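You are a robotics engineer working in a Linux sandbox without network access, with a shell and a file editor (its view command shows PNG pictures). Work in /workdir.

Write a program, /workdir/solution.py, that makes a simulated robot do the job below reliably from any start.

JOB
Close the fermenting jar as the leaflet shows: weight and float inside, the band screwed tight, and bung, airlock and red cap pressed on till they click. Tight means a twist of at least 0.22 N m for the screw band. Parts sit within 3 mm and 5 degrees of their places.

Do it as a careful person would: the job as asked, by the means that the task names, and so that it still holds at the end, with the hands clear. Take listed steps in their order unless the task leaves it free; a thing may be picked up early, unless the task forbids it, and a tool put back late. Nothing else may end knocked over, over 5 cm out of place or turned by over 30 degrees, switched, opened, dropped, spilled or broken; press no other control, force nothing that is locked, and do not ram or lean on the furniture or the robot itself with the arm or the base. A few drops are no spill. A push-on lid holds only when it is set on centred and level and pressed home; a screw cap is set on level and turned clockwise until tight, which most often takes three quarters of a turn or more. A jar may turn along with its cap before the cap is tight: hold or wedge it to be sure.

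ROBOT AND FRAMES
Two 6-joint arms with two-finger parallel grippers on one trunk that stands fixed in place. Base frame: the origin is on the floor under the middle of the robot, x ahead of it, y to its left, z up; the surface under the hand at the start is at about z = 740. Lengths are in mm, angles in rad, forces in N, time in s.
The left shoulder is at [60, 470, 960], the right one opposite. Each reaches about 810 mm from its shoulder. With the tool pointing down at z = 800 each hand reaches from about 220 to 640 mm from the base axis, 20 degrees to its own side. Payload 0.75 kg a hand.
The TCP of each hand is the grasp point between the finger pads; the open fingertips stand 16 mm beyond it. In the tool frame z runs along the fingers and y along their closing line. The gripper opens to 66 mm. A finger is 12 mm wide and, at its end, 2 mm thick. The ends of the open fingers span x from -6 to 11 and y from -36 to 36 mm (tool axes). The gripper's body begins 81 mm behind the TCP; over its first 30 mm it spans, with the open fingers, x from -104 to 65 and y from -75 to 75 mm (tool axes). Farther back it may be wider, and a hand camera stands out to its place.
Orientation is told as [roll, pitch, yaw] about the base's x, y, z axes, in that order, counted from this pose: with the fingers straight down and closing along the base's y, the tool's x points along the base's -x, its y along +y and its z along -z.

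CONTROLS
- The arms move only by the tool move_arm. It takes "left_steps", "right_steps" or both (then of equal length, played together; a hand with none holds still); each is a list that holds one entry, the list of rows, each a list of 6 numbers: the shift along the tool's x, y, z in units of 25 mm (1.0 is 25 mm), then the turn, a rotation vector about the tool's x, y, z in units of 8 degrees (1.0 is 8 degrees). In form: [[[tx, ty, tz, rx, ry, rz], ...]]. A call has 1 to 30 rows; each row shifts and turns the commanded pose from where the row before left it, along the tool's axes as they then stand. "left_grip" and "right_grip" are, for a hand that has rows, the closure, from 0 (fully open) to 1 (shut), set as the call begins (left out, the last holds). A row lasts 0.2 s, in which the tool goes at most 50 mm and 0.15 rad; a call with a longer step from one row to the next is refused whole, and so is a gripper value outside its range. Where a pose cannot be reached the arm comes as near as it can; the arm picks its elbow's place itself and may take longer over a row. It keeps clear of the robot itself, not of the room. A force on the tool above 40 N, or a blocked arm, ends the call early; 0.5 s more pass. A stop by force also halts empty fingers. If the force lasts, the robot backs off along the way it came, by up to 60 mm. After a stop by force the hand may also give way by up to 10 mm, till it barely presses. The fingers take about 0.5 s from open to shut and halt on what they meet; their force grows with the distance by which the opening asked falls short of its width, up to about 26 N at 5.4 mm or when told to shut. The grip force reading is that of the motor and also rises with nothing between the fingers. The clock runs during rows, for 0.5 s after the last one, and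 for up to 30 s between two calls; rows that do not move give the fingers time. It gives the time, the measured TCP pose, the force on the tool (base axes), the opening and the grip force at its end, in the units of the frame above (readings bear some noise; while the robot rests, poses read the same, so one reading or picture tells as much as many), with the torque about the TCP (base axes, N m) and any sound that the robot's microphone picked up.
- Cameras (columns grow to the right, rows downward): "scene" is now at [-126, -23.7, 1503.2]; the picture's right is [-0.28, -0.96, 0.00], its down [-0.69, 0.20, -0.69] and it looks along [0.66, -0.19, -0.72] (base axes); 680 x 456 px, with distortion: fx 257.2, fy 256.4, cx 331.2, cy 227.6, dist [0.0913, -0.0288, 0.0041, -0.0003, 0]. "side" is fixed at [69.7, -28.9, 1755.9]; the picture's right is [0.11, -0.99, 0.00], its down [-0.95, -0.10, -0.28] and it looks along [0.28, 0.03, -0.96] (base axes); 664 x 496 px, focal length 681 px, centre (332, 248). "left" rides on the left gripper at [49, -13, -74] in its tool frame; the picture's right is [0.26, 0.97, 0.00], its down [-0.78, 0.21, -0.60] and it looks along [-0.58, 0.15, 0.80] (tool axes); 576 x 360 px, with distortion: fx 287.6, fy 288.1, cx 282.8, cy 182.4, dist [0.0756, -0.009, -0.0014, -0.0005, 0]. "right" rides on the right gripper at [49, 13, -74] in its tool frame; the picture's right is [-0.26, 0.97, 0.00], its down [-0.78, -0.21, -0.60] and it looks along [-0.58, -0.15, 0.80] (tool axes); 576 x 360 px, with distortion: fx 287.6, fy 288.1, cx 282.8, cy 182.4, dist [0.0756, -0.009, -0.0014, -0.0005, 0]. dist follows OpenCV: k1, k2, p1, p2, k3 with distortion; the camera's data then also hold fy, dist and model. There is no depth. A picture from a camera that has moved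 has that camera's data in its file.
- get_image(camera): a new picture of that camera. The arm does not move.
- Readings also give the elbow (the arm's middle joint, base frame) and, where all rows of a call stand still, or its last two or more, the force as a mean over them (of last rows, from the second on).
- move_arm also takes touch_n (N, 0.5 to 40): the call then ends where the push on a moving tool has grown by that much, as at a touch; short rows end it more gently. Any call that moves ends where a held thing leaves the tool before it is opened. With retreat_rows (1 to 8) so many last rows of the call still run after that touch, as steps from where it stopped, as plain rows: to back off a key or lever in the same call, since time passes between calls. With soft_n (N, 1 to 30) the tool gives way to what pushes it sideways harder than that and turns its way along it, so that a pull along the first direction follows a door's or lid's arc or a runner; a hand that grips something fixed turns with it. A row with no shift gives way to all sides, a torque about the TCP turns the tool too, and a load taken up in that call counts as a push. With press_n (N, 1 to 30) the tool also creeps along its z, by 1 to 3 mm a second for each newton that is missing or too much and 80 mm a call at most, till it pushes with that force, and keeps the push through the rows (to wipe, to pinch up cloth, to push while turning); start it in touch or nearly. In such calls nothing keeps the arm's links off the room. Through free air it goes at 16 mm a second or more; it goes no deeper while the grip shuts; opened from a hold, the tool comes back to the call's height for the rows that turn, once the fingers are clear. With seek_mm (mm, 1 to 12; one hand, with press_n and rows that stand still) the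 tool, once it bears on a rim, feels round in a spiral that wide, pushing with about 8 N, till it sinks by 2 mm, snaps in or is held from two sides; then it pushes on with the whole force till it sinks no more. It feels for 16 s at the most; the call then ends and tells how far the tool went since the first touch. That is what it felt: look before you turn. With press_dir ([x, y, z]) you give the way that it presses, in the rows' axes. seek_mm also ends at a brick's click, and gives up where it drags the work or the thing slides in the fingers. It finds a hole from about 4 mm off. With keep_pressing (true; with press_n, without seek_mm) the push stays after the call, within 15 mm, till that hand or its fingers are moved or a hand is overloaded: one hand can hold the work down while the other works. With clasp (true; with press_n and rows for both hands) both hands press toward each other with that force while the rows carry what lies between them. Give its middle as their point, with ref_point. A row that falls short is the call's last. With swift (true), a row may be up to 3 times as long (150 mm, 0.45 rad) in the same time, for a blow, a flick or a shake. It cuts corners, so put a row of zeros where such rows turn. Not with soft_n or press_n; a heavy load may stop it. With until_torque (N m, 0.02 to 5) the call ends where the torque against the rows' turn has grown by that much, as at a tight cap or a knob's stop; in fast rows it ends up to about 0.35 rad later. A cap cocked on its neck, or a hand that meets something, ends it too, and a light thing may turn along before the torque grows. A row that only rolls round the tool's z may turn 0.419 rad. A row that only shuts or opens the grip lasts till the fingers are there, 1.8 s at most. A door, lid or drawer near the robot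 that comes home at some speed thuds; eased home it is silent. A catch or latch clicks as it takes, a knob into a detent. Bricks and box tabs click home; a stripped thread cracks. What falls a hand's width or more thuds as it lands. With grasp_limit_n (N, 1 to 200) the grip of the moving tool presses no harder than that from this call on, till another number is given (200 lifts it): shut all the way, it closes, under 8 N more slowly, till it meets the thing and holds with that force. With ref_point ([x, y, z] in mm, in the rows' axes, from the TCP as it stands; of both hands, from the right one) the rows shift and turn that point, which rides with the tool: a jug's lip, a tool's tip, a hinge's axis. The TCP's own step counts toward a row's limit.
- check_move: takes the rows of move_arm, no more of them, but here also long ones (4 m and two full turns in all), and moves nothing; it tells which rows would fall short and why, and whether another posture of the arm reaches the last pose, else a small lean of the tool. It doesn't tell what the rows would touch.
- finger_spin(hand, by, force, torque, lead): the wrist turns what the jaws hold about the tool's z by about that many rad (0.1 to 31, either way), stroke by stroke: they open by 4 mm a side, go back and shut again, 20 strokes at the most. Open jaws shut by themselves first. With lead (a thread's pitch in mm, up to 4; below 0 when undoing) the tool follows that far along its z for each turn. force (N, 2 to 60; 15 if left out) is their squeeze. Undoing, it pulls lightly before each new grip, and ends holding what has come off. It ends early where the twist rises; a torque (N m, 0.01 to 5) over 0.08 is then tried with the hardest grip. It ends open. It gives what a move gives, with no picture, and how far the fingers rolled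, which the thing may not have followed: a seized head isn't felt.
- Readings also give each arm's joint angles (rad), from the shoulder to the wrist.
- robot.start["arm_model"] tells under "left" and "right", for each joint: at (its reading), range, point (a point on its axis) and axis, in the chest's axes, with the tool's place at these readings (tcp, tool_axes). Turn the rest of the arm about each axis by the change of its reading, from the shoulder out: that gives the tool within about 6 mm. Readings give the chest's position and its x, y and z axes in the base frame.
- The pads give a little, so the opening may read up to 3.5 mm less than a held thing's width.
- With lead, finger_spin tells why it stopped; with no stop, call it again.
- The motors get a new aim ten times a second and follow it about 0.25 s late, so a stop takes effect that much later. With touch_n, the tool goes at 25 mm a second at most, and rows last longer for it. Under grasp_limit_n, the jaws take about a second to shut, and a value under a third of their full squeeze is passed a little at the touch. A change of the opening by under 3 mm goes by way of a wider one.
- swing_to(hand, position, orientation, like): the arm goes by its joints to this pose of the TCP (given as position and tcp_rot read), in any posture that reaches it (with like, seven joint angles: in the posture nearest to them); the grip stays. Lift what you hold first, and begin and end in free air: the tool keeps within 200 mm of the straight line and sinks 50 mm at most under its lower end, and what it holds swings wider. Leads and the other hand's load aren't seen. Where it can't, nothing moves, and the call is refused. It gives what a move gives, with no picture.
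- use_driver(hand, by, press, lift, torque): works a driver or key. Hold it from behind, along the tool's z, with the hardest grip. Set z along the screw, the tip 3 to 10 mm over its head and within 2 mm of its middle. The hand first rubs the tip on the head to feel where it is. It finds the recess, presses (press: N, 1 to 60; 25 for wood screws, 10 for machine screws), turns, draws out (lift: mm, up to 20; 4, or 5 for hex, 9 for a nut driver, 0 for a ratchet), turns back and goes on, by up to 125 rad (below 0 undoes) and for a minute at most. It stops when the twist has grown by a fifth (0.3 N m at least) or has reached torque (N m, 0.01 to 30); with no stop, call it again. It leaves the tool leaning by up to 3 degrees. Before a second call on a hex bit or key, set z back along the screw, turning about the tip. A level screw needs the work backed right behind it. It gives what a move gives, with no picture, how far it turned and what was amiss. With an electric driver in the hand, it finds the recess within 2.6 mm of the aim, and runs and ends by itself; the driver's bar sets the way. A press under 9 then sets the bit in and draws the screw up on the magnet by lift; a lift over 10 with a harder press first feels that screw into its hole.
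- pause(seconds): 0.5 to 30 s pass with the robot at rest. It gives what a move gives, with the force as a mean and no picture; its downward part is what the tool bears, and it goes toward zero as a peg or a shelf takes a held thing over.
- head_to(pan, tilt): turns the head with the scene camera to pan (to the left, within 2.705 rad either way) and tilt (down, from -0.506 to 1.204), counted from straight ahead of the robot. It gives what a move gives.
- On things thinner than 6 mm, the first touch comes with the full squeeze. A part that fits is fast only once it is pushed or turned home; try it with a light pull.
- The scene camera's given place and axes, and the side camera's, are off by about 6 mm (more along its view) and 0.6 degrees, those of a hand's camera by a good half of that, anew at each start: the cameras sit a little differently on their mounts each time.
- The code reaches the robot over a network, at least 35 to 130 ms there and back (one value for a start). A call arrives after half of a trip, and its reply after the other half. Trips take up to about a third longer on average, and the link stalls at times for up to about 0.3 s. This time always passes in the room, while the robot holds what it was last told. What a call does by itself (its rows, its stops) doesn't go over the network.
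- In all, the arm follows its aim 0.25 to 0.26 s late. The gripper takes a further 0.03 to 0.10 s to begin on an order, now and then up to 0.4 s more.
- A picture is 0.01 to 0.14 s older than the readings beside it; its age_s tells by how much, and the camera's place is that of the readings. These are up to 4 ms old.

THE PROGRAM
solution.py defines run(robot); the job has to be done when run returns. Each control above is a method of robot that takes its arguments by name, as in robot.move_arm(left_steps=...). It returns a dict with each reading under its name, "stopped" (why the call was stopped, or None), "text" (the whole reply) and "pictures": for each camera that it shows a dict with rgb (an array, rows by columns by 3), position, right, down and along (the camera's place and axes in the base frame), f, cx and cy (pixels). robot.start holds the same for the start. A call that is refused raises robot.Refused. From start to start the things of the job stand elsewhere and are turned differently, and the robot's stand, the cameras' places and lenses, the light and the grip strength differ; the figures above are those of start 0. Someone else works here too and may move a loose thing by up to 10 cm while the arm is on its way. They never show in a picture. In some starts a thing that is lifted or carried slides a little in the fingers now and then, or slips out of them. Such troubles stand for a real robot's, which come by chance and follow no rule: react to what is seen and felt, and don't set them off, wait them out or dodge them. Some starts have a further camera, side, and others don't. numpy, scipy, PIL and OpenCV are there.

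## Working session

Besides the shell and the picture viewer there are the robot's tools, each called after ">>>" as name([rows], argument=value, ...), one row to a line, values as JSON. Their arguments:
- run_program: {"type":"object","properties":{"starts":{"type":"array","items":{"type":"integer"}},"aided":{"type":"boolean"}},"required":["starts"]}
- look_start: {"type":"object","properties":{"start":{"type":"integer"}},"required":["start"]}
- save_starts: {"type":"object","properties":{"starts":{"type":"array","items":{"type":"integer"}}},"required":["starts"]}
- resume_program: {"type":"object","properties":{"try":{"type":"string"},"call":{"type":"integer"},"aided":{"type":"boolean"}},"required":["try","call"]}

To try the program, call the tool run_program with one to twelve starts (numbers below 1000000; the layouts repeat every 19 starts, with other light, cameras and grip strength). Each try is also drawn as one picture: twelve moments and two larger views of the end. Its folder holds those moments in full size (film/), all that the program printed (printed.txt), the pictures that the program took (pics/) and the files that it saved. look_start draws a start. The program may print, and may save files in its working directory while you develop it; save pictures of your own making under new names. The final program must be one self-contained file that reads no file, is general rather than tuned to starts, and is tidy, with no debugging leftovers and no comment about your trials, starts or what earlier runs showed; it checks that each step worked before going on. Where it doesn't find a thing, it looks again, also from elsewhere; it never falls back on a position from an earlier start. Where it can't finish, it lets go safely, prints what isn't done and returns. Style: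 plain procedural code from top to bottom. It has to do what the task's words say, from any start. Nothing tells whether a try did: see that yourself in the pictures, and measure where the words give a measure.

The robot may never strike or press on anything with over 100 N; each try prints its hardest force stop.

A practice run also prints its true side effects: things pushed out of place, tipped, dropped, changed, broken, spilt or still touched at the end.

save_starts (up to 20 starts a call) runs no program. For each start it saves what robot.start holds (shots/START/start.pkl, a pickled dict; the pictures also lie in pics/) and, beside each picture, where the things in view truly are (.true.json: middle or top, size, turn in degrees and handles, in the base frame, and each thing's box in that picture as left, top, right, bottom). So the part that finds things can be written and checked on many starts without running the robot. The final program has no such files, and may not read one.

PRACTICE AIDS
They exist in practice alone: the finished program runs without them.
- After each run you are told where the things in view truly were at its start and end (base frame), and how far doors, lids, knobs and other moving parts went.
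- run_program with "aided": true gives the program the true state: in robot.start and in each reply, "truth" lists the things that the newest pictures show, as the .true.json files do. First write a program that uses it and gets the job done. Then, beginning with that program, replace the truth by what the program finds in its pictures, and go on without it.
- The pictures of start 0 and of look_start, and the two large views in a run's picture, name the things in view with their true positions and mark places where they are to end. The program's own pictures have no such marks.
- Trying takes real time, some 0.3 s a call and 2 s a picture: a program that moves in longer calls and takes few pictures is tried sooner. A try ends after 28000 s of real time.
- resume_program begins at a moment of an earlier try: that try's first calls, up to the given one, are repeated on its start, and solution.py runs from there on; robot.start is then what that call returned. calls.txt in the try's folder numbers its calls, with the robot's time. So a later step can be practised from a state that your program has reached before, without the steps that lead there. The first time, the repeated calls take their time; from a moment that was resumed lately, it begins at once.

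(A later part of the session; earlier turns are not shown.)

```bash
cd /workdir; cat src/70_look.py src/80_work.py src/90_run.py
```

```text
# ---------------------------------------------------------------- getting about and looking

def ahead(hand, point):
    return unit((point - SHOULDER[hand]) * [1, 1, 0])


def within_reach(hand, point, lean, roll=0.0, ref=TIP):
    """The point, drawn back toward the shoulder as far as need be."""
    nearer = [point - back * ahead(hand, point) for back in range(0, 300, 5)]
    return next((each for each in nearer if reaches(hand, each, lean, roll, ref, bend=0.4)), point)


def travel(hand, point, lean, roll=0.0, ref=TIP, **options):
    """Bring the tool's lowest point ref there, by way of a height at which it clears the things."""
    here, old = where(hand, ref), attitude(hand)
    jar_gap = apart(np.linspace(here, point, 20), things["jar"]["foot"]).min() if "jar" in things else 0.0
    height = stack_top(fitted()) + 30 if jar_gap < 170 else TABLE_Z + 125
    if apart(here, point) > 50:
        if here[2] < height - 12:
            move(hand, within_reach(hand, at_height(here, height), *old, ref), *old, ref, step=30)
        if point[2] < height - 12:
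            move(hand, within_reach(hand, at_height(point, height), lean, roll, ref), lean, roll, ref, step=40, **options)
    move(hand, within_reach(hand, point, lean, roll, ref), lean, roll, ref, step=30, **options)


def rise(hand, by, **options):
    """Lift straight up, the first bit of the way without the elbow."""
    target = where(hand) + by * UP
    nudge(hand, min(by, 25) * UP, **options)
    if where(hand)[2] < target[2] - 8:
        move(hand, within_reach(hand, target, *attitude(hand)), *attitude(hand), **options)


def park(hand):
    if np.linalg.norm(where(hand) - park_place(hand)) > 30:
        travel(hand, park_place(hand), 0.2)


def watch(hand, name, distance=170):
    """Set the hand beside the jar so that its camera sees that part's seat."""
    point = at_height(things["jar"]["foot"], stack_top(ORDER[:ORDER.index(name)]) + 30)
    point -= distance * ahead(hand, point)
    if np.linalg.norm(where(hand) - point) > 20:
        travel(hand, point, 0.5, opening=FULL_OPENING)


def make_way(hand, point):
    """Park the other arm if it is near the way on which this hand goes there."""
    way = np.linspace(SHOULDER[hand], point + 40 * ahead(hand, point), 30)
    if apart(way[:, None], np.linspace(SHOULDER[OTHER[hand]], where(OTHER[hand]), 30)).min() < 200:
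        park(OTHER[hand])


def gaze(hand, target, lean, roll, height):
    """Views of the target with the fingertips at that height: one, or none if it is out of reach."""
    camera = arms[hand]["mount"]["place"]
    sight = np.array([-0.38, -0.1 * SIDE[hand], 0.92])
    for each in sorted(np.arange(-0.2, 0.95, 0.05), key=lambda other: abs(other - lean)):
        upward = (about(1, -each) @ DOWN @ about(2, roll))[2]
        ref = camera + sight * (target[2] - height - upward @ (camera - TIP)) / (upward @ sight)
        place, axes = forward(hand, inverse(hand, target, each, roll, ref))
        tip = place + axes @ TIP
        if reaches(hand, target, each, roll, ref) and 170 < tip[0] < 470 and apart(tip, SHOULDER[hand]) > 280:
            travel(hand, tip, each, roll, opening=FULL_OPENING)
            return [look(hand)]
    return []


def get_bearings():
    """Calibrate both arms on the board, and find the things in the same pictures."""
    find_board()
    views = []
    for hand, side in SIDE.items():
        for lean, roll, height in ((0.45, 1.3, 960), (0.0, 0.8, 1000), (0.25, 0.1, 930),
                                   (0.6, -0.3, 930), (0.35, -1.3, 990), (-0.1, -0.6, 950)):
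            views += gaze(hand, at_height(board["pose"], TABLE_Z + BOARD[2]), lean, side * roll, height)
        park(hand)
    if not calibrate(views):
        raise RuntimeError("the arms could not be calibrated on the board")
    survey([locate_view(view) for view in views])


def survey(views):
    """Find the jar and the loose parts, looking from further places while any is missing."""
    missing = ["jar", *loose()]
    middle = at_height(board["pose"], TABLE_Z + 40)
    height = max(stack_top(fitted()) + 50, 980)
    for shift in (None, (50, 200), (50, -50), (100, 350), (150, 50), (50, -220), (-80, 150)):
        for hand in SIDE if shift else ():
            park(OTHER[hand])
            views = views + gaze(hand, middle + [*shift, 0], 0.2, 0.0, height)
        found = {name: find(views, name) for name in missing if views}
        things.update({name: part for name, part in found.items() if part})
        missing = [name for name in missing if not found.get(name)]
        if not missing:
            return
    raise RuntimeError(f"not found: {', '.join(missing)}")


def load(hand):
    """The part in the hand, where the readings put it."""
    place, axes = pose(hand)
    held = arms[hand]["load"]
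    return body(held["name"], place + axes @ held["foot"], axes @ held["axis"], (3.0, 3.0, 0.06))


def keep_load(hand, part):
    place, axes = pose(hand)
    arms[hand]["load"] = body(part["name"], (part["foot"] - place) @ axes, part["axis"] @ axes)


def observe(hand, extra=None):
    """Measure the jar with its parts, and a further part, with both hands' cameras."""
    views = [look(hand), look(OTHER[hand])]
    extras = search(views, [extra], 7, 7, stack()) if extra else []
    parts = search(views, stack(), 10, 3, extras)
    parts = fit(views, parts + extras, len(parts))
    if max(part["match"] for part in parts[:len(stack())]) < 0.4:
        raise RuntimeError("the jar is not where it was")
    if extra and parts[-1]["match"] < 0.35:
        raise RuntimeError(f"the {extra['name']} is not where it should be")
    things["jar"] = parts[0]
    return {part["name"]: part for part in parts}


# ---------------------------------------------------------------- handling the parts

def lower(hand, target, ref=TIP, step=4.0, patience=2, **options):
    """Feel the way down. Ends at a click or where the hand is held up; tells how much is left."""
    stalls, clicks = 0, link["heard"].count("snap")
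    for _ in range(30):
        before = where(hand, ref)
        miss = target - before
        if miss[2] > -0.8 or stalls >= patience or link["heard"].count("snap") > clicks:
            break
        miss[2] = max(miss[2], -step) - stalls * step / 2
        nudge(hand, miss, ref, learn=False, **options)
        stalls = stalls + 1 if before[2] - where(hand, ref)[2] < 0.4 else 0
    return where(hand, ref)[2] - target[2]


def stand_off(hand, point):
    """From here the hand's camera has a clear view of the point."""
    return point + 30 * UP - 35 * ahead(hand, point)


def pick(hand, name, lean):
    """Look at the part from close by and shut the fingers on it."""
    height, width, opening, squeeze = GRASP[name]
    top = JAR_HEIGHT if name == "jar" else size(name)[1]
    make_way(hand, things[name]["foot"])
    back = 60 * ahead(hand, things[name]["foot"]) * (name == "jar")
    travel(hand, stand_off(hand, things[name]["foot"] + top * UP) - back, lean, opening=FULL_OPENING)
    views = [look(hand)]
    part = fit(views, search(views, [body(name, things[name]["foot"], things[name]["axis"])], 12))[0]
    if part["match"] < 0.4:
        raise RuntimeError(f"the {name} is not where it was")
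    things[name] = part
    tip = part["foot"] + height * part["axis"] + 3 * lean * ahead(hand, part["foot"])
    above = tip + (top - height + 10) * UP
    move(hand, above + 4 * UP, lean, opening=opening)
    settle(hand, above, within=0.6 if name == "band" else 1.2)
    if lower(hand, tip, step=9) > 3:
        raise RuntimeError(f"the fingers did not get round the {name}")
    if abs(grip(hand, 0, squeeze) - width) > 3:
        grip(hand, opening)
        raise RuntimeError(f"the {name} was not gripped")
    keep_load(hand, part)


def check_hold(hand):
    name = arms[hand]["load"]["name"]
    if reading(hand, "grip_width") < GRASP[name][1] - 6:
        arms[hand]["load"] = None
        raise RuntimeError(f"the {name} slipped out of the fingers")


def let_go(hand):
    """Open the fingers and lift them clear of the part."""
    name = arms[hand]["load"]["name"]
    grip(hand, GRASP[name][2])
    arms[hand]["load"] = None
    rise(hand, {"jar": 35, "weight": 40}.get(name, size(name)[1] - GRASP[name][0] + 18))


def arrange_jar():
    """If need be, set the jar where the hands can do the remaining steps."""
    place, hand, lean = best_place()
    if hand is None:
        return
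    park(OTHER[hand])
    pick(hand, "jar", lean)
    start = where(hand)
    end = start + at_height(place - things["jar"]["foot"], 0)
    lift = (hurdle(np.linspace(start, end, 20), 8).max() + 16) * UP
    bearing = {"learn": False, "push": -JAR_WEIGHT}
    nudge(hand, 12 * UP, **bearing)
    for point in (start + lift, end + lift, end + 12 * UP):
        move(hand, point, lean, step=14, **bearing)
        check_hold(hand)
    lower(hand, end - UP, step=5, push=-JAR_WEIGHT)
    drive(hand, joints(hand)[None], learn=False)
    things["jar"] = body("jar", at_height(things["jar"]["foot"] + where(hand) - start, TABLE_Z))
    let_go(hand)


def seat_of(name, parts):
    support = parts[SEAT[name][0]]
    if name == "float":
        return support["foot"] + size("airlock")[1] * support["axis"] - SEAT[name][2] * UP
    return support["foot"] + SEAT[name][1] * support["axis"]


def upright(hand, to_go):
    """Lean and roll at which the part in the hand stands upright once it is lowered that far."""
    x, y, z = arms[hand]["load"]["axis"]
    lean = np.arctan2(np.hypot(x, y), -z) + 0.7 * to_go / apart(where(hand), SHOULDER[hand])
    return lean, float(np.clip(np.arctan2(y, -x), -0.4, 0.4))


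def take_aim(hand, name):
    """Measure the part in the hand and its seat; gives the seat and the part's foot in tool axes."""
    check_hold(hand)
    parts = observe(hand, load(hand))
    keep_load(hand, parts[name])
    return seat_of(name, parts), arms[hand]["load"]["foot"]


def bring_over(hand, name):
    """Carry the part to just over its seat, centred and upright."""
    entry = SEAT[name][2]
    seat = things["jar"]["foot"] + level(name) * UP
    if apart(where(OTHER[hand]), seat) < 150:
        watch(OTHER[hand], name)
    travel(hand, stand_off(hand, seat + entry * UP), *upright(hand, 0), ref=arms[hand]["load"]["foot"])
    watch(OTHER[hand], name)
    seat, ref = take_aim(hand, name)
    for _ in range(3):
        move(hand, seat + (entry + 16) * UP, *upright(hand, min(entry, 12) + 16), ref, step=15)
        for gap in (9, 4):
            settle(hand, seat + (entry + gap) * UP, ref, within=0.25 * gap)
        seat, ref = take_aim(hand, name)
        if apart(where(hand, ref), seat) < 4 and load(hand)["axis"][2] > np.cos(0.07):
            settle(hand, seat + (entry + 3) * UP, ref, within=0.5)
            return seat, ref
    raise RuntimeError(f"the {name} could not be lined up with its seat")


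def check_seated(hand, name, part):
    """Look whether the part, let go there, sits in its place."""
    travel(hand, stand_off(hand, at_height(part["foot"], stack_top([*fitted(), name]))), attitude(hand)[0],
           opening=FULL_OPENING)
    parts = observe(hand, part)
    things[name] = parts[name]
    miss = parts[name]["foot"] - seat_of(name, parts)
    if np.hypot(*miss[:2]) > 2.4 or abs(miss[2]) > 2.5 or parts[name]["axis"][2] < np.cos(0.075):
        raise RuntimeError(f"the {name} sits {np.round(miss, 1)} mm off its place")


def fit_part(name):
    """Fetch a part and set it in its place; bung and airlock are pressed in till they click."""
    ease = ways(name, things["jar"]["foot"])
    hand, lean = max(ease, key=ease.get)
    pick(hand, name, lean)
    rise(hand, 25)
    seat, ref = bring_over(hand, name)
    link["heard"].clear()
    if name in ("bung", "airlock"):
        if lower(hand, seat + 3 * UP, ref, step=3) < 3:
            lower(hand, seat - 8 * UP, ref, step=3 if name == "bung" else 1.5, patience=5)
    else:
        lower(hand, seat + {"weight": 1.0, "float": 20.0}.get(name, 0.0) * UP, ref)
    part = load(hand)
    if part["foot"][2] - seat[2] > (26 if name == "float" else 4):
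        rise(hand, 25)
        raise RuntimeError(f"the {name} was held up over its seat")
    let_go(hand)
    check_seated(hand, name, dict(part, foot=seat, axis=UP))
    if name in ("bung", "airlock") and "snap" not in link["heard"]:
        raise RuntimeError(f"the {name} did not click")


def over_band(hand, roll, opening):
    """Hover over the band with the tool on its axis; gives the middle of the band's top."""
    watch(OTHER[hand], "band", 235)
    top = things["jar"]["foot"] + (level("band") + size("band")[1]) * UP
    travel(hand, top + 28 * UP, 0.0, attitude(hand)[1], ON_AXIS, opening=opening)
    move(hand, top + 24 * UP, 0.0, roll, ON_AXIS)
    band = observe(hand)["band"]
    top = band["foot"] + size("band")[1] * UP
    move(hand, top + 10 * UP, 0.0, roll, ON_AXIS)
    settle(hand, top + 5 * UP, ON_AXIS, within=0.6)
    return top


def twist(hand, angle, push, rows=2):
    """Turn the tool clockwise while it pushes down; gives the torque against it in N m."""
    q = joints(hand)
    drive(hand, np.linspace(q, q + np.eye(6)[5] * SIDE[hand] * angle, rows + 1)[1:], learn=False, push=push)
    return reading(hand, "wrist_torque")[2]


def screwing_hand():
    return max(SIDE, key=lambda hand: screwing_ease(hand, things["jar"]["foot"]))


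def screw_band():
    """Turn the band by its rim, stroke by stroke, until it runs snug."""
    hand = screwing_hand()
    for _ in range(4):
        top = over_band(hand, -2.9, FULL_OPENING)
        move(hand, top - 9 * UP, 0.0, -2.9, ON_AXIS, step=8, learn=False)
        if lower(hand, top - 11 * UP, ON_AXIS) > 4 or abs(grip(hand, 0) - GRASP["band"][1]) > 3:
            grip(hand, FULL_OPENING)
            raise RuntimeError("the fingers did not get round the band")
        snug = any(twist(hand, 0.41, 10) > 0.15 for _ in range(14))
        twist(hand, 0.0, 0)
        grip(hand, FULL_OPENING)
        rise(hand, 25)
        if snug:
            return
    raise RuntimeError("the band does not run snug")


def tighten_band():
    """Twist the band with the fingertips on its top; their push holds the jar against the table."""
    hand = screwing_hand()
    top = over_band(hand, 0.0, 50)
    lower(hand, top - 4 * UP, ON_AXIS, step=3)
    tight = False
    for push in (24, 28, 32):
        twist(hand, 0.0, push, rows=5)
        tight = twist(hand, 0.25, push, rows=5) > 0.32
        if tight:
            break
    twist(hand, 0.0, 0)
    rise(hand, 30)
    if not tight:
        raise RuntimeError("the band could not be twisted hard enough")


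def press_cap():
    """Tap the cap's middle with the shut fingers, a little harder each time, till it clicks."""
    jar = things["jar"]["foot"]
    hand = min(SIDE, key=lambda each: apart(where(each), jar))
    lean = next((each for each in LEANS if spare_reach(hand, jar, stack_top(ORDER) + 20, each) > 25), LEANS[-1])
    watch(OTHER[hand], "cap")
    travel(hand, stand_off(hand, at_height(jar, stack_top(ORDER))), lean, opening=FULL_OPENING)
    cap = observe(hand)["cap"]
    top = cap["foot"] + size("cap")[1] * cap["axis"]
    move(hand, top + 18 * UP, lean, ref=HEEL, opening=4)
    for gap in (13, 9, 5):
        settle(hand, top + gap * UP, HEEL, within=0.2 * gap)
    link["heard"].clear()
    for depth in np.arange(0, 12, 1.0):
        start = joints(hand)
        down = start + np.eye(6)[1] * (top[2] - depth - where(hand, HEEL)[2]) / levers(hand, start, HEEL)[2, 1]
        drive(hand, np.array([(start + down) / 2, down - np.eye(6)[1] * 1e-4, down, start]), learn=False)
        if "snap" in link["heard"]:
            break
        settle(hand, top + 5 * UP, HEEL, within=1.5)
    rise(hand, 25)
    if "snap" not in link["heard"]:
        raise RuntimeError("the cap did not click")


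# ---------------------------------------------------------------- the job

def wake(robot):
    link.update(robot=robot, reply=robot.start, heard=[])
    for state in (board, things, done):
        state.clear()
    for hand in SIDE:
        arms[hand] = {"offset": np.zeros(6), "lead": LEAD.copy(), "load": None}
        (place, axes), view = pose(hand), as_view(robot.start["pictures"][hand])
        arms[hand]["mount"] = {"place": (view["place"] - place) @ axes, "axes": axes.T @ view["axes"]}
    for hand in SIDE:
        swing(hand, inverse(hand, park_place(hand), 0.2))


def put_back(hand):
    """Set the part in the hand down where it was picked up."""
    name, ref = arms[hand]["load"]["name"], arms[hand]["load"]["foot"]
    place = things[name]["foot"]
    travel(hand, place + 25 * UP, *upright(hand, 0), ref=ref)
    settle(hand, place + 16 * UP, ref, within=1.0)
    lower(hand, place - UP, ref)
    let_go(hand)


def clear_hands():
    for hand in SIDE:
        if arms[hand]["load"]:
            put_back(hand)
    for hand in SIDE:
        park(hand)


def do_step(step):
    if step == "screwed":
        screw_band()
    elif step == "tight":
        tighten_band()
    elif step == "pressed":
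        press_cap()
    else:
        fit_part(step)


def run(robot):
    wake(robot)
    get_bearings()
    arrange_jar()
    for step in ("weight", "lid", "band", "screwed", "tight", "bung", "airlock", "float", "cap", "pressed"):
        for attempt in range(2):
            try:
                do_step(step)
                done.append(step)
                break
            except (RuntimeError, robot.Refused) as trouble:
                print(f"{step}: {trouble}")
                if attempt:
                    return
                clear_hands()
                if "not where it was" in str(trouble):
                    survey([])
                    arrange_jar()
    clear_hands()
```

```bash
cd /workdir; cat dev/wrap.py dev/resume.py dev/hist.py dev/ov.py dev/prof.py dev/off.py; ls dev runs/037*
```

```text
# ======================= dev wrapper
import pickle, time, traceback, faulthandler
T0=time.time();LIMIT=3000;_WD=open('watchdog.txt','w')
def _dog():
    faulthandler.dump_traceback_later(240,exit=True,file=_WD)
    if time.time()-T0>LIMIT: raise SystemExit('dev time limit')
np.set_printoptions(precision=1,suppress=True,linewidth=200)
REC=[];TRUTH={};DRV=[]
def log(*a):
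    with open('log.txt','a') as f: _print(*a,file=f)
def _note(r):
    for t in r.get('truth') or []:
        if t['name'].split()[0] in('fermenting','pickling','airlock','screw','rubber'): TRUTH[t['name'].split()[-1]]=t
    if r.get('heard'): log('   >>>',r['heard'])
    if r.get('stopped'): log('   STOPPED',r['stopped'])
    ex=[l for l in r['text'].split('\n') if not l.startswith(('left_','right_','chest','head','clock','heard')) and 'pictures' not in r]
    if ex and 'left_position' in r: log('   TEXT',ex)
    return r
class _R:
    def __init__(s,r): s.r=r;s.start=r.start;s.Refused=r.Refused;s.n=0;_note(r.start)
    def __getattr__(s,k):
        def f(**a):
            _dog();s.n+=1;r=_note(getattr(s.r,k)(**a))
            if k=='get_image':
                c=a['camera'];REC.append(dict(n=s.n,cam=c,tag=TAG[-1],pic={k:v for k,v in r['pictures'][c].items() if k!='rgb'},last={k:v for k,v in link['reply'].items() if k not in('pictures','text','truth')},truth=dict(TRUTH),state=pickle.loads(pickle.dumps((arms,board,things,done)))))
            return r
        return f
TAG=['']
_drive=drive
def drive(hand,path,**k):
    q0=joints(hand);L=arms[hand]['lead'].copy();_drive(hand,path,**k);DRV.append((hand,q0,np.array(path)[-2:],L,joints(hand),k,TAG[-1]))
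HT=dict(jar=135,weight=26,lid=18,band=18,bung=24,airlock=76,float=41,cap=12)
def tfoot(n): t=TRUTH[n];return np.array([*t['centre'][:2],t['foot_top_z'][0]])
def clock(): return '%.0f'%link['reply']['clock']
def _short(x):
    if isinstance(x,dict): return x.get('name','{}')
    if isinstance(x,(tuple,list)): return '('+' '.join(_short(y) for y in x[:4])+')'
    if isinstance(x,(float,np.floating)): return '%.2f'%x
    return str(x)
def _trace(name,enter=False):
    f=globals().get(name)
    if f is None: return
    def g(*a,**k):
        if enter: TAG.append(name+' '+' '.join(x for x in a if isinstance(x,str)));log(clock(),'#%d'%link['robot'].n,name,*map(_short,a))
        n0=link['robot'].n
        try: r=f(*a,**k)
        finally:
            if enter: TAG.pop()
        if not enter: log('     ',name,*[_short(x) for x in a if not isinstance(x,np.ndarray)],'->',_short(r),'[%d]'%(link['robot'].n-n0),*([reading(a[0],'wrist_force')] if name in('lower','twist') else []))
        return r
    globals()[name]=g
for _n in 'get_bearings survey arrange_jar do_step pick bring_over check_seated over_band put_back let_go clear_hands press_bung right_up'.split(): _trace(_n,True)
for _n in 'lower settle grip twist best_place'.split(): _trace(_n)
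_observe=observe
def observe(hand,extra=None,*a,**k):
    P=_observe(hand,extra,*a,**k);n=list(P)[-1];s=SEAT[n][0] if n in SEAT else n
    o='   obs#%d '%link['robot'].n+' '.join('%s%.0f'%(m[:2],p['match']*100) for m,p in P.items())
    mid=lambda m:P[m]['foot']+P[m]['axis']*HT[m]/2*[1,1,0]
    o+=f" {n}-{s} {mid(n)-mid(s)} tilt {np.degrees(P[n]['axis'][:2])}"
    if n in TRUTH and s in TRUTH: o+=f" TRUE {tfoot(n)-tfoot(s)} tilt {TRUTH[n]['tilt']} abs err {mid(s)-tfoot(s)}"
    log(o);return P
_print=print
def print(*a): _print(*a);log('PRINT',*a)
_run=run
def run(robot):
    _dog()
    try: _run(_R(robot))
    except BaseException: log(traceback.format_exc())
    finally: log('END',clock(),'real %.0f'%(time.time()-T0));faulthandler.cancel_dump_traceback_later();pickle.dump((REC,DRV),open('rec.pkl','wb'))
def picture(c): return link['robot'].get_image(camera=c)['pictures'][c]
# python3 dev/resume.py RUN N body.py : builds solution.py that restores the state saved at picture <= N
import pickle,sys,subprocess
R,D=pickle.load(open('runs/'+sys.argv[1]+'/rec.pkl','rb'))
r=[r for r in R if r['n']<=int(sys.argv[2])][-1]
open('/tmp/res.py','w').write(f'''
import pickle
def rewake(robot):
    link.update(robot=robot,reply=robot.start,heard=[])
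    s=pickle.loads({pickle.dumps(r['state'])!r})
    arms.update(s[0]);board.update(s[1]);things.update(s[2]);done[:]=s[3]
    for h in SIDE: swing(h,joints(h))
'''+open(sys.argv[3]).read())
subprocess.run(['./mk.sh','/tmp/res.py','dev/wrap.py'])
import pickle,sys,glob
for d in sorted(glob.glob('runs/'+sys.argv[1])):
    R,D=pickle.load(open(d+'/rec.pkl','rb'))
    for n in sys.argv[2].split(','):
        last=None;o=[]
        for r in R:
            t=r['truth'].get(n)
            if t and (k:=([int(x) for x in t['centre']],t['tilt']))!=last: o.append(f"#{r['n']} {k[0]} t{k[1]}");last=k
        print(d[5:],n,*o,sep='; ')
# python3 dev/ov.py run:n[,run:n...]  overlays of the observe() that ended at call n (or single pick look)
exec(open('dev/off.py').read())
HT=dict(jar=135,weight=26,lid=18,band=18,bung=24,airlock=76,float=41,cap=12)
_c={}
def rec(d):
    if d not in _c: _c[d]={r['n']:r for r in load_run(d)}
    return _c[d]
def tfoot(r,n): t=r['truth'][n];return np.array([*t['centre'][:2],t['foot_top_z'][0]])
def redo(d,n):
    global look
    R=rec(d);n=min(k for k in R if k>=n);r=R[n];restore(r);tag=r['tag'].split()
    if tag[0]=='pick':
        V=[vw(r)];m=tag[2];return V,fit(V,search(V,[body(m,things[m]['foot'],things[m]['axis'])],12))
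    V=[vw(R[n-1]),vw(r)];h=V[0]['hand'];ex=None
    if tag[0]=='bring_over': ex=load(h)
    if tag[0]=='check_seated': ex=body(tag[2],things['jar']['foot']+level(tag[2])*UP,UP,(3,3,.06))
    it=iter(V);L=look;look=lambda h:next(it)
    try: return V,list(observe(h,ex).values())
    except RuntimeError as e: print(e);return V,stack()+[ex]*(ex is not None)
    finally: look=L
COL=[(0,255,0),(255,0,255),(0,0,255),(255,255,0)]
if __name__=='__main__':
    I=[];N=[];B=int(sys.argv[2]) if len(sys.argv)>2 else 440
    for a in sys.argv[1].split(','):
        if ':' in a: d,a=a.split(':')
        V,P=redo(d,int(a));print(a,[(p['name'],round(p.get('match',0),2)) for p in P])
        for v in V:
            c=P[-1]['foot']+[0,0,float(sys.argv[4]) if len(sys.argv)>4 else 0];k=max(1,int(round(B/(float(sys.argv[3]) if len(sys.argv)>3 else 100)/288*np.linalg.norm(v['place']-c))));im=None
            for i,p in enumerate(P): im=overlay(v,drawn(v,p,P)[0],k,col=COL[(len(P)-1-i)%4],im=im)
            m=project(v,c)*k;I.append(flip(cv2.getRectSubPix(im,(B,B),(float(m[0]),float(m[1])))));N.append(f"{d[4:]}:{a} {v['hand']}")
    mont(I,1800//B,'v/a.png',1,N)
exec(open('dev/ov.py').read().split("if __name__")[0])
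src=open('src/50_parts.py').read();a=src.index('def fit(');b=src.index('def candidates(')
exec(src[a:b].replace('    return parts','    global FV;FV=views\n    return parts'))
def events(pat):
    for d in sorted(glob.glob('runs/'+pat)):
        d=d[5:];R=rec(d)
        for n,r in R.items():
            t=r['tag'].split()[0] if r['tag'] else ''
            if t=='pick' or (t in('bring_over','check_seated','over_band','do_step') and n-1 in R): yield d,n,r
if __name__=='__main__':
  A={}
  for d,n,r in events(sys.argv[1]):
    V,P=redo(d,n)
    for p in P:
        if p.get('match',0)<.45 or p['name'] not in sys.argv[2].split(','): continue
        C=np.array(PROFILE[p['name']],float)
        for v in FV:
            X,uv,nr=drawn(v,p,P)
            if len(X)<8: continue
            f,w=edges(plate(v,p['name']),uv,nr,3.5);m=((f-uv)*nr).sum(1)
            z=(X-p['foot'])@p['axis'];e=X-p['foot']-z[:,None]*p['axis'];rr=np.linalg.norm(e,axis=1);e=unit(e)
            J=np.array([((project(v,X+.1*s)-uv)*nr).sum(1)*10 for s in(e,p['axis'])]).T
            for i in range(len(X)):
                dd=np.hypot(C[:,0]-rr[i],C[:,1]-z[i]);key=tuple(C[dd.argmin()]) if dd.min()<.01 else (round(rr[i],1),-1)
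                A.setdefault((p['name'],*key),[]).append((*J[i],m[i],w[i]))
  for k in sorted(A):
    a=np.array(A[k]);x=np.zeros(2)
    for _ in range(10): t=a[:,3]/(1+((a[:,2]-a[:,:2]@x)/.8)**2);H=(a[:,:2].T*t)@a[:,:2]+np.eye(2)*3;x=np.linalg.solve(H,(a[:,:2].T*t)@a[:,2])
    print(k[0],*map(float,k[1:]),'n',len(a),'w %.2f'%a[:,3].mean(),'in %.2f'%np.mean((abs(a[:,2]-a[:,:2]@x)<.7)*(a[:,3]>.2)),'dr %.2f dz %.2f'%tuple(x))
exec(open('dev/rd.py').read().split("if __name__")[0])
import time;load_run=load
for f in sorted(glob.glob('src/*.py')): exec(compile(open(f).read(),f,'exec'))
class Mock:
    def get_image(s,camera): return dict(pictures={camera:s.r['pic']})
    def head_to(s,**k): return link['reply']
def use(r): link.update(robot=Mock(),reply=r['last'],heard=[]);link['robot'].r=r
def vw(r):
    use(r);v=look(r['cam']);v['rec']=r;return v
def restore(r):
    for d,s in zip((arms,board,things),pickle.loads(pickle.dumps(r['state']))): d.clear();d.update(s)
    done[:]=r['state'][3] if len(r['state'])>3 else []
    for a in arms.values():
        if isinstance(a['mount'],tuple): u,_,v=np.linalg.svd(a['mount'][1]);a['mount']=dict(place=a['mount'][0],axes=u@v)
def overlay(v,X,k=3,box=None,col=(0,255,0),im=None,shade=False):
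    if im is None:
        im=v['rec']['pic']['rgb'][...,::-1].copy()
        if shade: im[...,2]=np.maximum(im[...,2],(1-v['free'])*110)
        im=cv2.resize(im,None,fx=k,fy=k,interpolation=cv2.INTER_CUBIC)
    uv=project(v,X)
    for p in uv: cv2.circle(im,tuple(np.round((p+0.5)*k-0.5).astype(int).tolist()),0 if k<2 else 1,col,-1)
    if box:
        m=((uv.min(0)+uv.max(0))/2*k).astype(int);im=cv2.getRectSubPix(im,box if isinstance(box,tuple) else (box,box),(float(m[0]),float(m[1])))
    return im
def flip(im): return im[::-1,::-1].copy()
dev:
base.py
ctl.py
e1.py
e10.py
e11.py
e12.py
e13.py
e14.py
e15.py
e16.py
e17.py
e18.py
e2.py
e3.py
e4.py
e5.py
e6.py
e7.py
e8.py
e9.py
errfit.py
fing.py
hist.py
kfit.py
kin.py
layouts.py
mont.py
off.py
ov.py
pnp.py
prof.py
rd.py
rec.py
resume.py
t1.py
tc.py
tf.py
tm.py
tp.py
tv.py
vis.py
wrap.py

runs/037_start5:
calls.txt
film
film.png
log.txt
pics
printed.txt
rec.pkl
solution.py
watchdog.txt

runs/037_start8:
calls.txt
film
film.png
log.txt
pics
printed.txt
rec.pkl
solution.py
watchdog.txt
```

```bash
cd /workdir; cat dev/rd.py dev/mont.py; cut -c1-170 runs/037_start8/log.txt | head -170
```

```text
import pickle,glob,cv2,re,sys,numpy as np
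sys.path.insert(0,'/workdir')
from mont import mont
np.set_printoptions(precision=1,suppress=True,linewidth=200)
def load(d):
    d=d if d.startswith('runs') else glob.glob('runs/'+d)[0]
    R,D=pickle.load(open(d+'/rec.pkl','rb'))
    F=sorted((f for f in glob.glob(d+'/pics/*.png')),key=lambda f:int(f.split('/')[-1].split('_')[0]))[-len(R):]
    for r,f in zip(R,F):
        assert r['cam'] in f;r['file']=f;r['pic']['rgb']=cv2.imread(f)[...,::-1].copy()
    return R
def bgr(r): return (r['pic']['rgb'][::-1,::-1,::-1] if r['cam'] in('left','right') else r['pic']['rgb'][...,::-1]).copy()
if __name__=='__main__':
    R=[r for d in sys.argv[1].split(',') for r in (lambda R:eval('R['+sys.argv[5]+']') if len(sys.argv)>5 else R)([r for r in load(d) if re.search(sys.argv[2],r['tag']+' '+r['cam'])])]
    mont([bgr(r) for r in R],int(sys.argv[3]),'v/a.png',float(sys.argv[4]),[f"{r['n']} {r['tag']} {r['cam']}" for r in R]);print(len(R))
import sys,cv2,numpy as np
def mont(files,cols,out,scale=1.0,labels=None):
    ims=[cv2.imread(f) if isinstance(f,str) else f for f in files]
    ims=[cv2.resize(i,None,fx=scale,fy=scale,interpolation=cv2.INTER_CUBIC if scale>1 else cv2.INTER_AREA) for i in ims]
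    h=max(i.shape[0] for i in ims); w=max(i.shape[1] for i in ims)
    rows=(len(ims)+cols-1)//cols
    M=np.zeros((rows*h,cols*w,3),np.uint8)
    for k,i in enumerate(ims):
        r,c=divmod(k,cols); M[r*h:r*h+i.shape[0],c*w:c*w+i.shape[1]]=i
        lab=labels[k] if labels else (files[k].replace('/pics','').replace('.png','')[-34:] if isinstance(files[k],str) else str(k))
        cv2.putText(M,lab,(c*w+4,r*h+14),0,0.45,(0,0,0),3);cv2.putText(M,lab,(c*w+4,r*h+14),0,0.45,(0,255,255),1)
    cv2.imwrite(out,M)
if __name__=='__main__':
    mont(sys.argv[4:],int(sys.argv[2]),sys.argv[1],float(sys.argv[3]))
3 #2 get_bearings
48 #30 survey ({} {} {} {})
48 #30 arrange_jar
      best_place -> ([406.6 100.8 738.9] None None) [0]
48 #30 do_step weight
48 #30 pick left weight 0.25
      settle left -> True [1]
      lower left -> -2.20 [6] [-1.   1.1  2.1]
      grip left 0 200 -> 13.40 [1]
80 #44 bring_over left weight
   obs#49 ja65 we71 weight-jar [-21.5  22.4 169.9] tilt [-0.5 -0.5] TRUE [-22.  23. 167.] tilt 1 abs err [ 2.7 -2.  -1.5]
      settle left -> True [1]
      settle left -> True [2]
   obs#55 ja66 we75 weight-jar [  0.1  -0.3 140.4] tilt [-0.7  0.6] TRUE [  0.   0. 136.] tilt 3 abs err [ 2.6 -2.5 -1.7]
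      settle left -> True [2]
      lower left -> 1.47 [10] [ 2.  -1.4  1.6]
109 #67 let_go left
      grip left 30 -> 24.30 [1]
118 #70 check_seated left weight weight
   obs#73 ja70 we86 weight-jar [ 1.5 -1.1 98.9] tilt [ 0.3 -0.3] TRUE [ 0. -1. 99.] tilt 0 abs err [ 2.5 -2.9  0. ]
119 #73 do_step lid
119 #73 pick right lid 0.60
      settle right -> True [2]
      lower right -> -0.47 [5] [-1.  -1.3  4.2]
      grip right 0 200 -> 22.70 [1]
140 #88 bring_over right lid
   obs#93 ja61 we91 li65 lid-jar [-20.2 -28.3 162. ] tilt [ 0.5 -0.4] TRUE [-20. -29. 162.] tilt 1 abs err [ 3.2 -4.1  0.3]
      settle right -> True [1]
      settle right -> True [7]
   obs#104 ja67 we80 li67 lid-jar [ -0.4   0.4 139.6] tilt [-0.1 -0. ] TRUE [  1.  -1. 141.] tilt 0 abs err [ 4.3 -4.6  0.6]
      settle right -> True [4]
      lower right -> 4.74 [4] [4.3 6.4 2.3]
PRINT lid: the lid was held up over its seat
169 #113 clear_hands
169 #113 put_back right
      settle right -> True [2]
      lower right -> 1.54 [8] [ 6.8  8.3 -2.6]
185 #125 let_go right
      grip right 40 -> 39.70 [1]
197 #130 do_step lid
197 #130 pick right lid 0.60
      settle right -> True [2]
      lower right -> -0.37 [2] [-6.1 -6.1  1.4]
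      grip right 0 200 -> 21.80 [1]
213 #141 bring_over right lid
   obs#146 ja63 we87 li70 lid-jar [-17.5 -29.2 166. ] tilt [-0.1  0.3] TRUE [-17. -30. 167.] tilt 0 abs err [ 3.1 -4.   0.7]
      settle right -> True [1]
      settle right -> True [2]
   obs#152 ja66 we74 li68 lid-jar [ -1.   -0.2 137.1] tilt [-0.1 -0.6] TRUE [  0.  -1. 138.] tilt 1 abs err [ 3.8 -4.7  0.9]
      settle right -> True [6]
      lower right -> 0.09 [2] [-4.2 -6.3  0.2]
235 #160 let_go right
      grip right 40 -> 39.70 [1]
238 #162 check_seated right lid lid
   obs#165 ja67 we80 li58 lid-jar [ -0.3   0.4 127.7] tilt [-0.6 -0.2] TRUE [  0.   0. 129.] tilt 0 abs err [ 3.5 -3.9  0.6]
239 #165 do_step band
239 #165 pick right band 0.60
      settle right -> True [1]
      lower right -> -0.38 [3] [-1.2 -1.8 -1.4]
      grip right 0 200 -> 62.40 [1]
253 #175 bring_over right band
   obs#179 ja67 we83 li56 ba81 band-lid [-16.8 -29.6  39.9] tilt [-0.1 -0.1] TRUE [-17. -30.  40.] tilt 0 abs err [ 3.3 -3.4 -0.4]
      settle right -> True [1]
      settle right -> True [1]
   obs#184 ja66 we80 li67 ba83 band-lid [ 0.1  0.5 13.4] tilt [ 0.  -0.3] TRUE [ 0.  0. 14.] tilt 0 abs err [ 3.1 -4.  -0. ]
      settle right -> True [4]
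      lower right -> -0.50 [6] [-3.4 -5.4  0.7]
274 #194 let_go right
      grip right 66 -> 65.90 [1]
278 #197 check_seated right band band
   obs#200 ja64 we81 li64 ba85 band-lid [-0.3  0.6 -2.5] tilt [-0.2 -0.8] TRUE [-1.  0. -2.] tilt 0 abs err [ 2.7 -2.9 -0.2]
279 #200 do_step screwed
279 #200 over_band left -2.90 66.00
   obs#205 ja80 we80 li50 ba73 band-lid [-0.7  0.1 -2.4] tilt [-0.1 -0.1] TRUE [-1.  0. -2.] tilt 0 abs err [ 4.2 -4.2 -1.5]
      settle left -> True [3]
      lower left -> -1.33 [0] [-4.   3.  -1.2]
      grip left 0 -> 62.40 [1]
      twist left 0.41 10 -> 0.02 [1] [ 4.6 -4.7 11.1]
      twist left 0.41 10 -> 0.06 [1] [-1.1  0.4 12.8]
      twist left 0.41 10 -> 0.06 [1] [-1.5  0.9 12.2]
      twist left 0.41 10 -> 0.06 [1] [-2.5  2.2 13.3]
      twist left 0.41 10 -> 0.10 [1] [-1.8  1.4 12.1]
      twist left 0.41 10 -> 0.06 [1] [ 6.7 -6.6 14.8]
      twist left 0.41 10 -> 0.10 [1] [ 2.5 -2.7 11.3]
      twist left 0.41 10 -> 0.04 [1] [ 2.9 -3.1 10.8]
      twist left 0.41 10 -> 0.02 [1] [-6.8  5.2  9.1]
      twist left 0.41 10 -> 0.07 [1] [-2.   0.7  8.6]
      twist left 0.41 10 -> 0.09 [1] [-0.1 -0.5 10.9]
      twist left 0.41 10 -> 0.03 [1] [-0.8  1.3  9.7]
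      twist left 0.41 10 -> 0.05 [1] [-1.3  0.9  9.3]
      twist left 0.41 10 -> 0.04 [1] [-6.5  5.6  8.5]
      twist left 0.00 0 -> 0.01 [1] [-5.   3.4 -0.5]
      grip left 66.00 -> 65.90 [1]
330 #228 over_band left -2.90 66.00
   obs#233 ja73 we72 li46 ba81 band-lid [-0.6 -0.3 -4.1] tilt [ 0.1 -0.5] TRUE [ 0.  0. -5.] tilt 0 abs err [ 4.8 -4.5 -2.1]
      settle left -> True [6]
      lower left -> -0.29 [0] [ 6.2 -7.  -1.5]
      grip left 0 -> 62.70 [1]
      twist left 0.41 10 -> 0.05 [1] [ 2.9 -4.6  8. ]
      twist left 0.41 10 -> 0.04 [1] [ 4.4 -4.6  9.9]
      twist left 0.41 10 -> 0.10 [1] [ 1.4 -1.4  9.6]
      twist left 0.41 10 -> 0.03 [1] [-0.9 -0.1  7.5]
      twist left 0.41 10 -> 0.04 [1] [-3.5  4.1  6.1]
      twist left 0.41 10 -> 0.03 [1] [-0.7 -0.8  6.7]
      twist left 0.41 10 -> 0.15 [1] [ 2.6 -3.4  8.6]
      twist left 0.41 10 -> 0.12 [1] [-3.2  2.7  5.9]
      twist left 0.41 10 -> 0.12 [1] [ 3.4 -1.4  8.1]
      twist left 0.41 10 -> 0.23 [1] [ 3.5 -3.8 10.8]
      twist left 0.00 0 -> 0.03 [1] [ 5.  -6.5  0.9]
      grip left 66.00 -> 65.90 [1]
378 #255 do_step tight
378 #255 over_band left 0.00 50
   obs#259 ja77 we67 li44 ba64 band-lid [-0.1  0.6 -7.6] tilt [0.1 0.1] TRUE [ 0.  0. -7.] tilt 0 abs err [ 3.3 -3.6 -0.6]
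      settle left -> True [2]
      lower left -> 4.35 [7] [ 7.7 -7.4  7.1]
      twist left 0.00 24 -> 0.02 [1] [ 7.5 -7.6 24.8]
      twist left 0.25 24 -> 0.32 [1] [ 2.  -1.3 25.3]
      twist left 0.00 28 -> -0.02 [1] [ 4.5 -5.1 29.7]
      twist left 0.25 28 -> 0.38 [1] [ 1.8 -1.5 28.9]
      twist left 0.00 0 -> -0.06 [1] [-3.8  3.9 -3.5]
404 #275 do_step bung
404 #275 pick right bung 0.70
PRINT bung: the bung is not where it was
408 #278 clear_hands
417 #281 survey ()
485 #310 arrange_jar
      best_place -> ([407.5 117.4 741.5] None None) [0]
485 #310 do_step bung
485 #310 pick right bung 0.80
PRINT bung: the bung is not where it was
END 491 real 770
```

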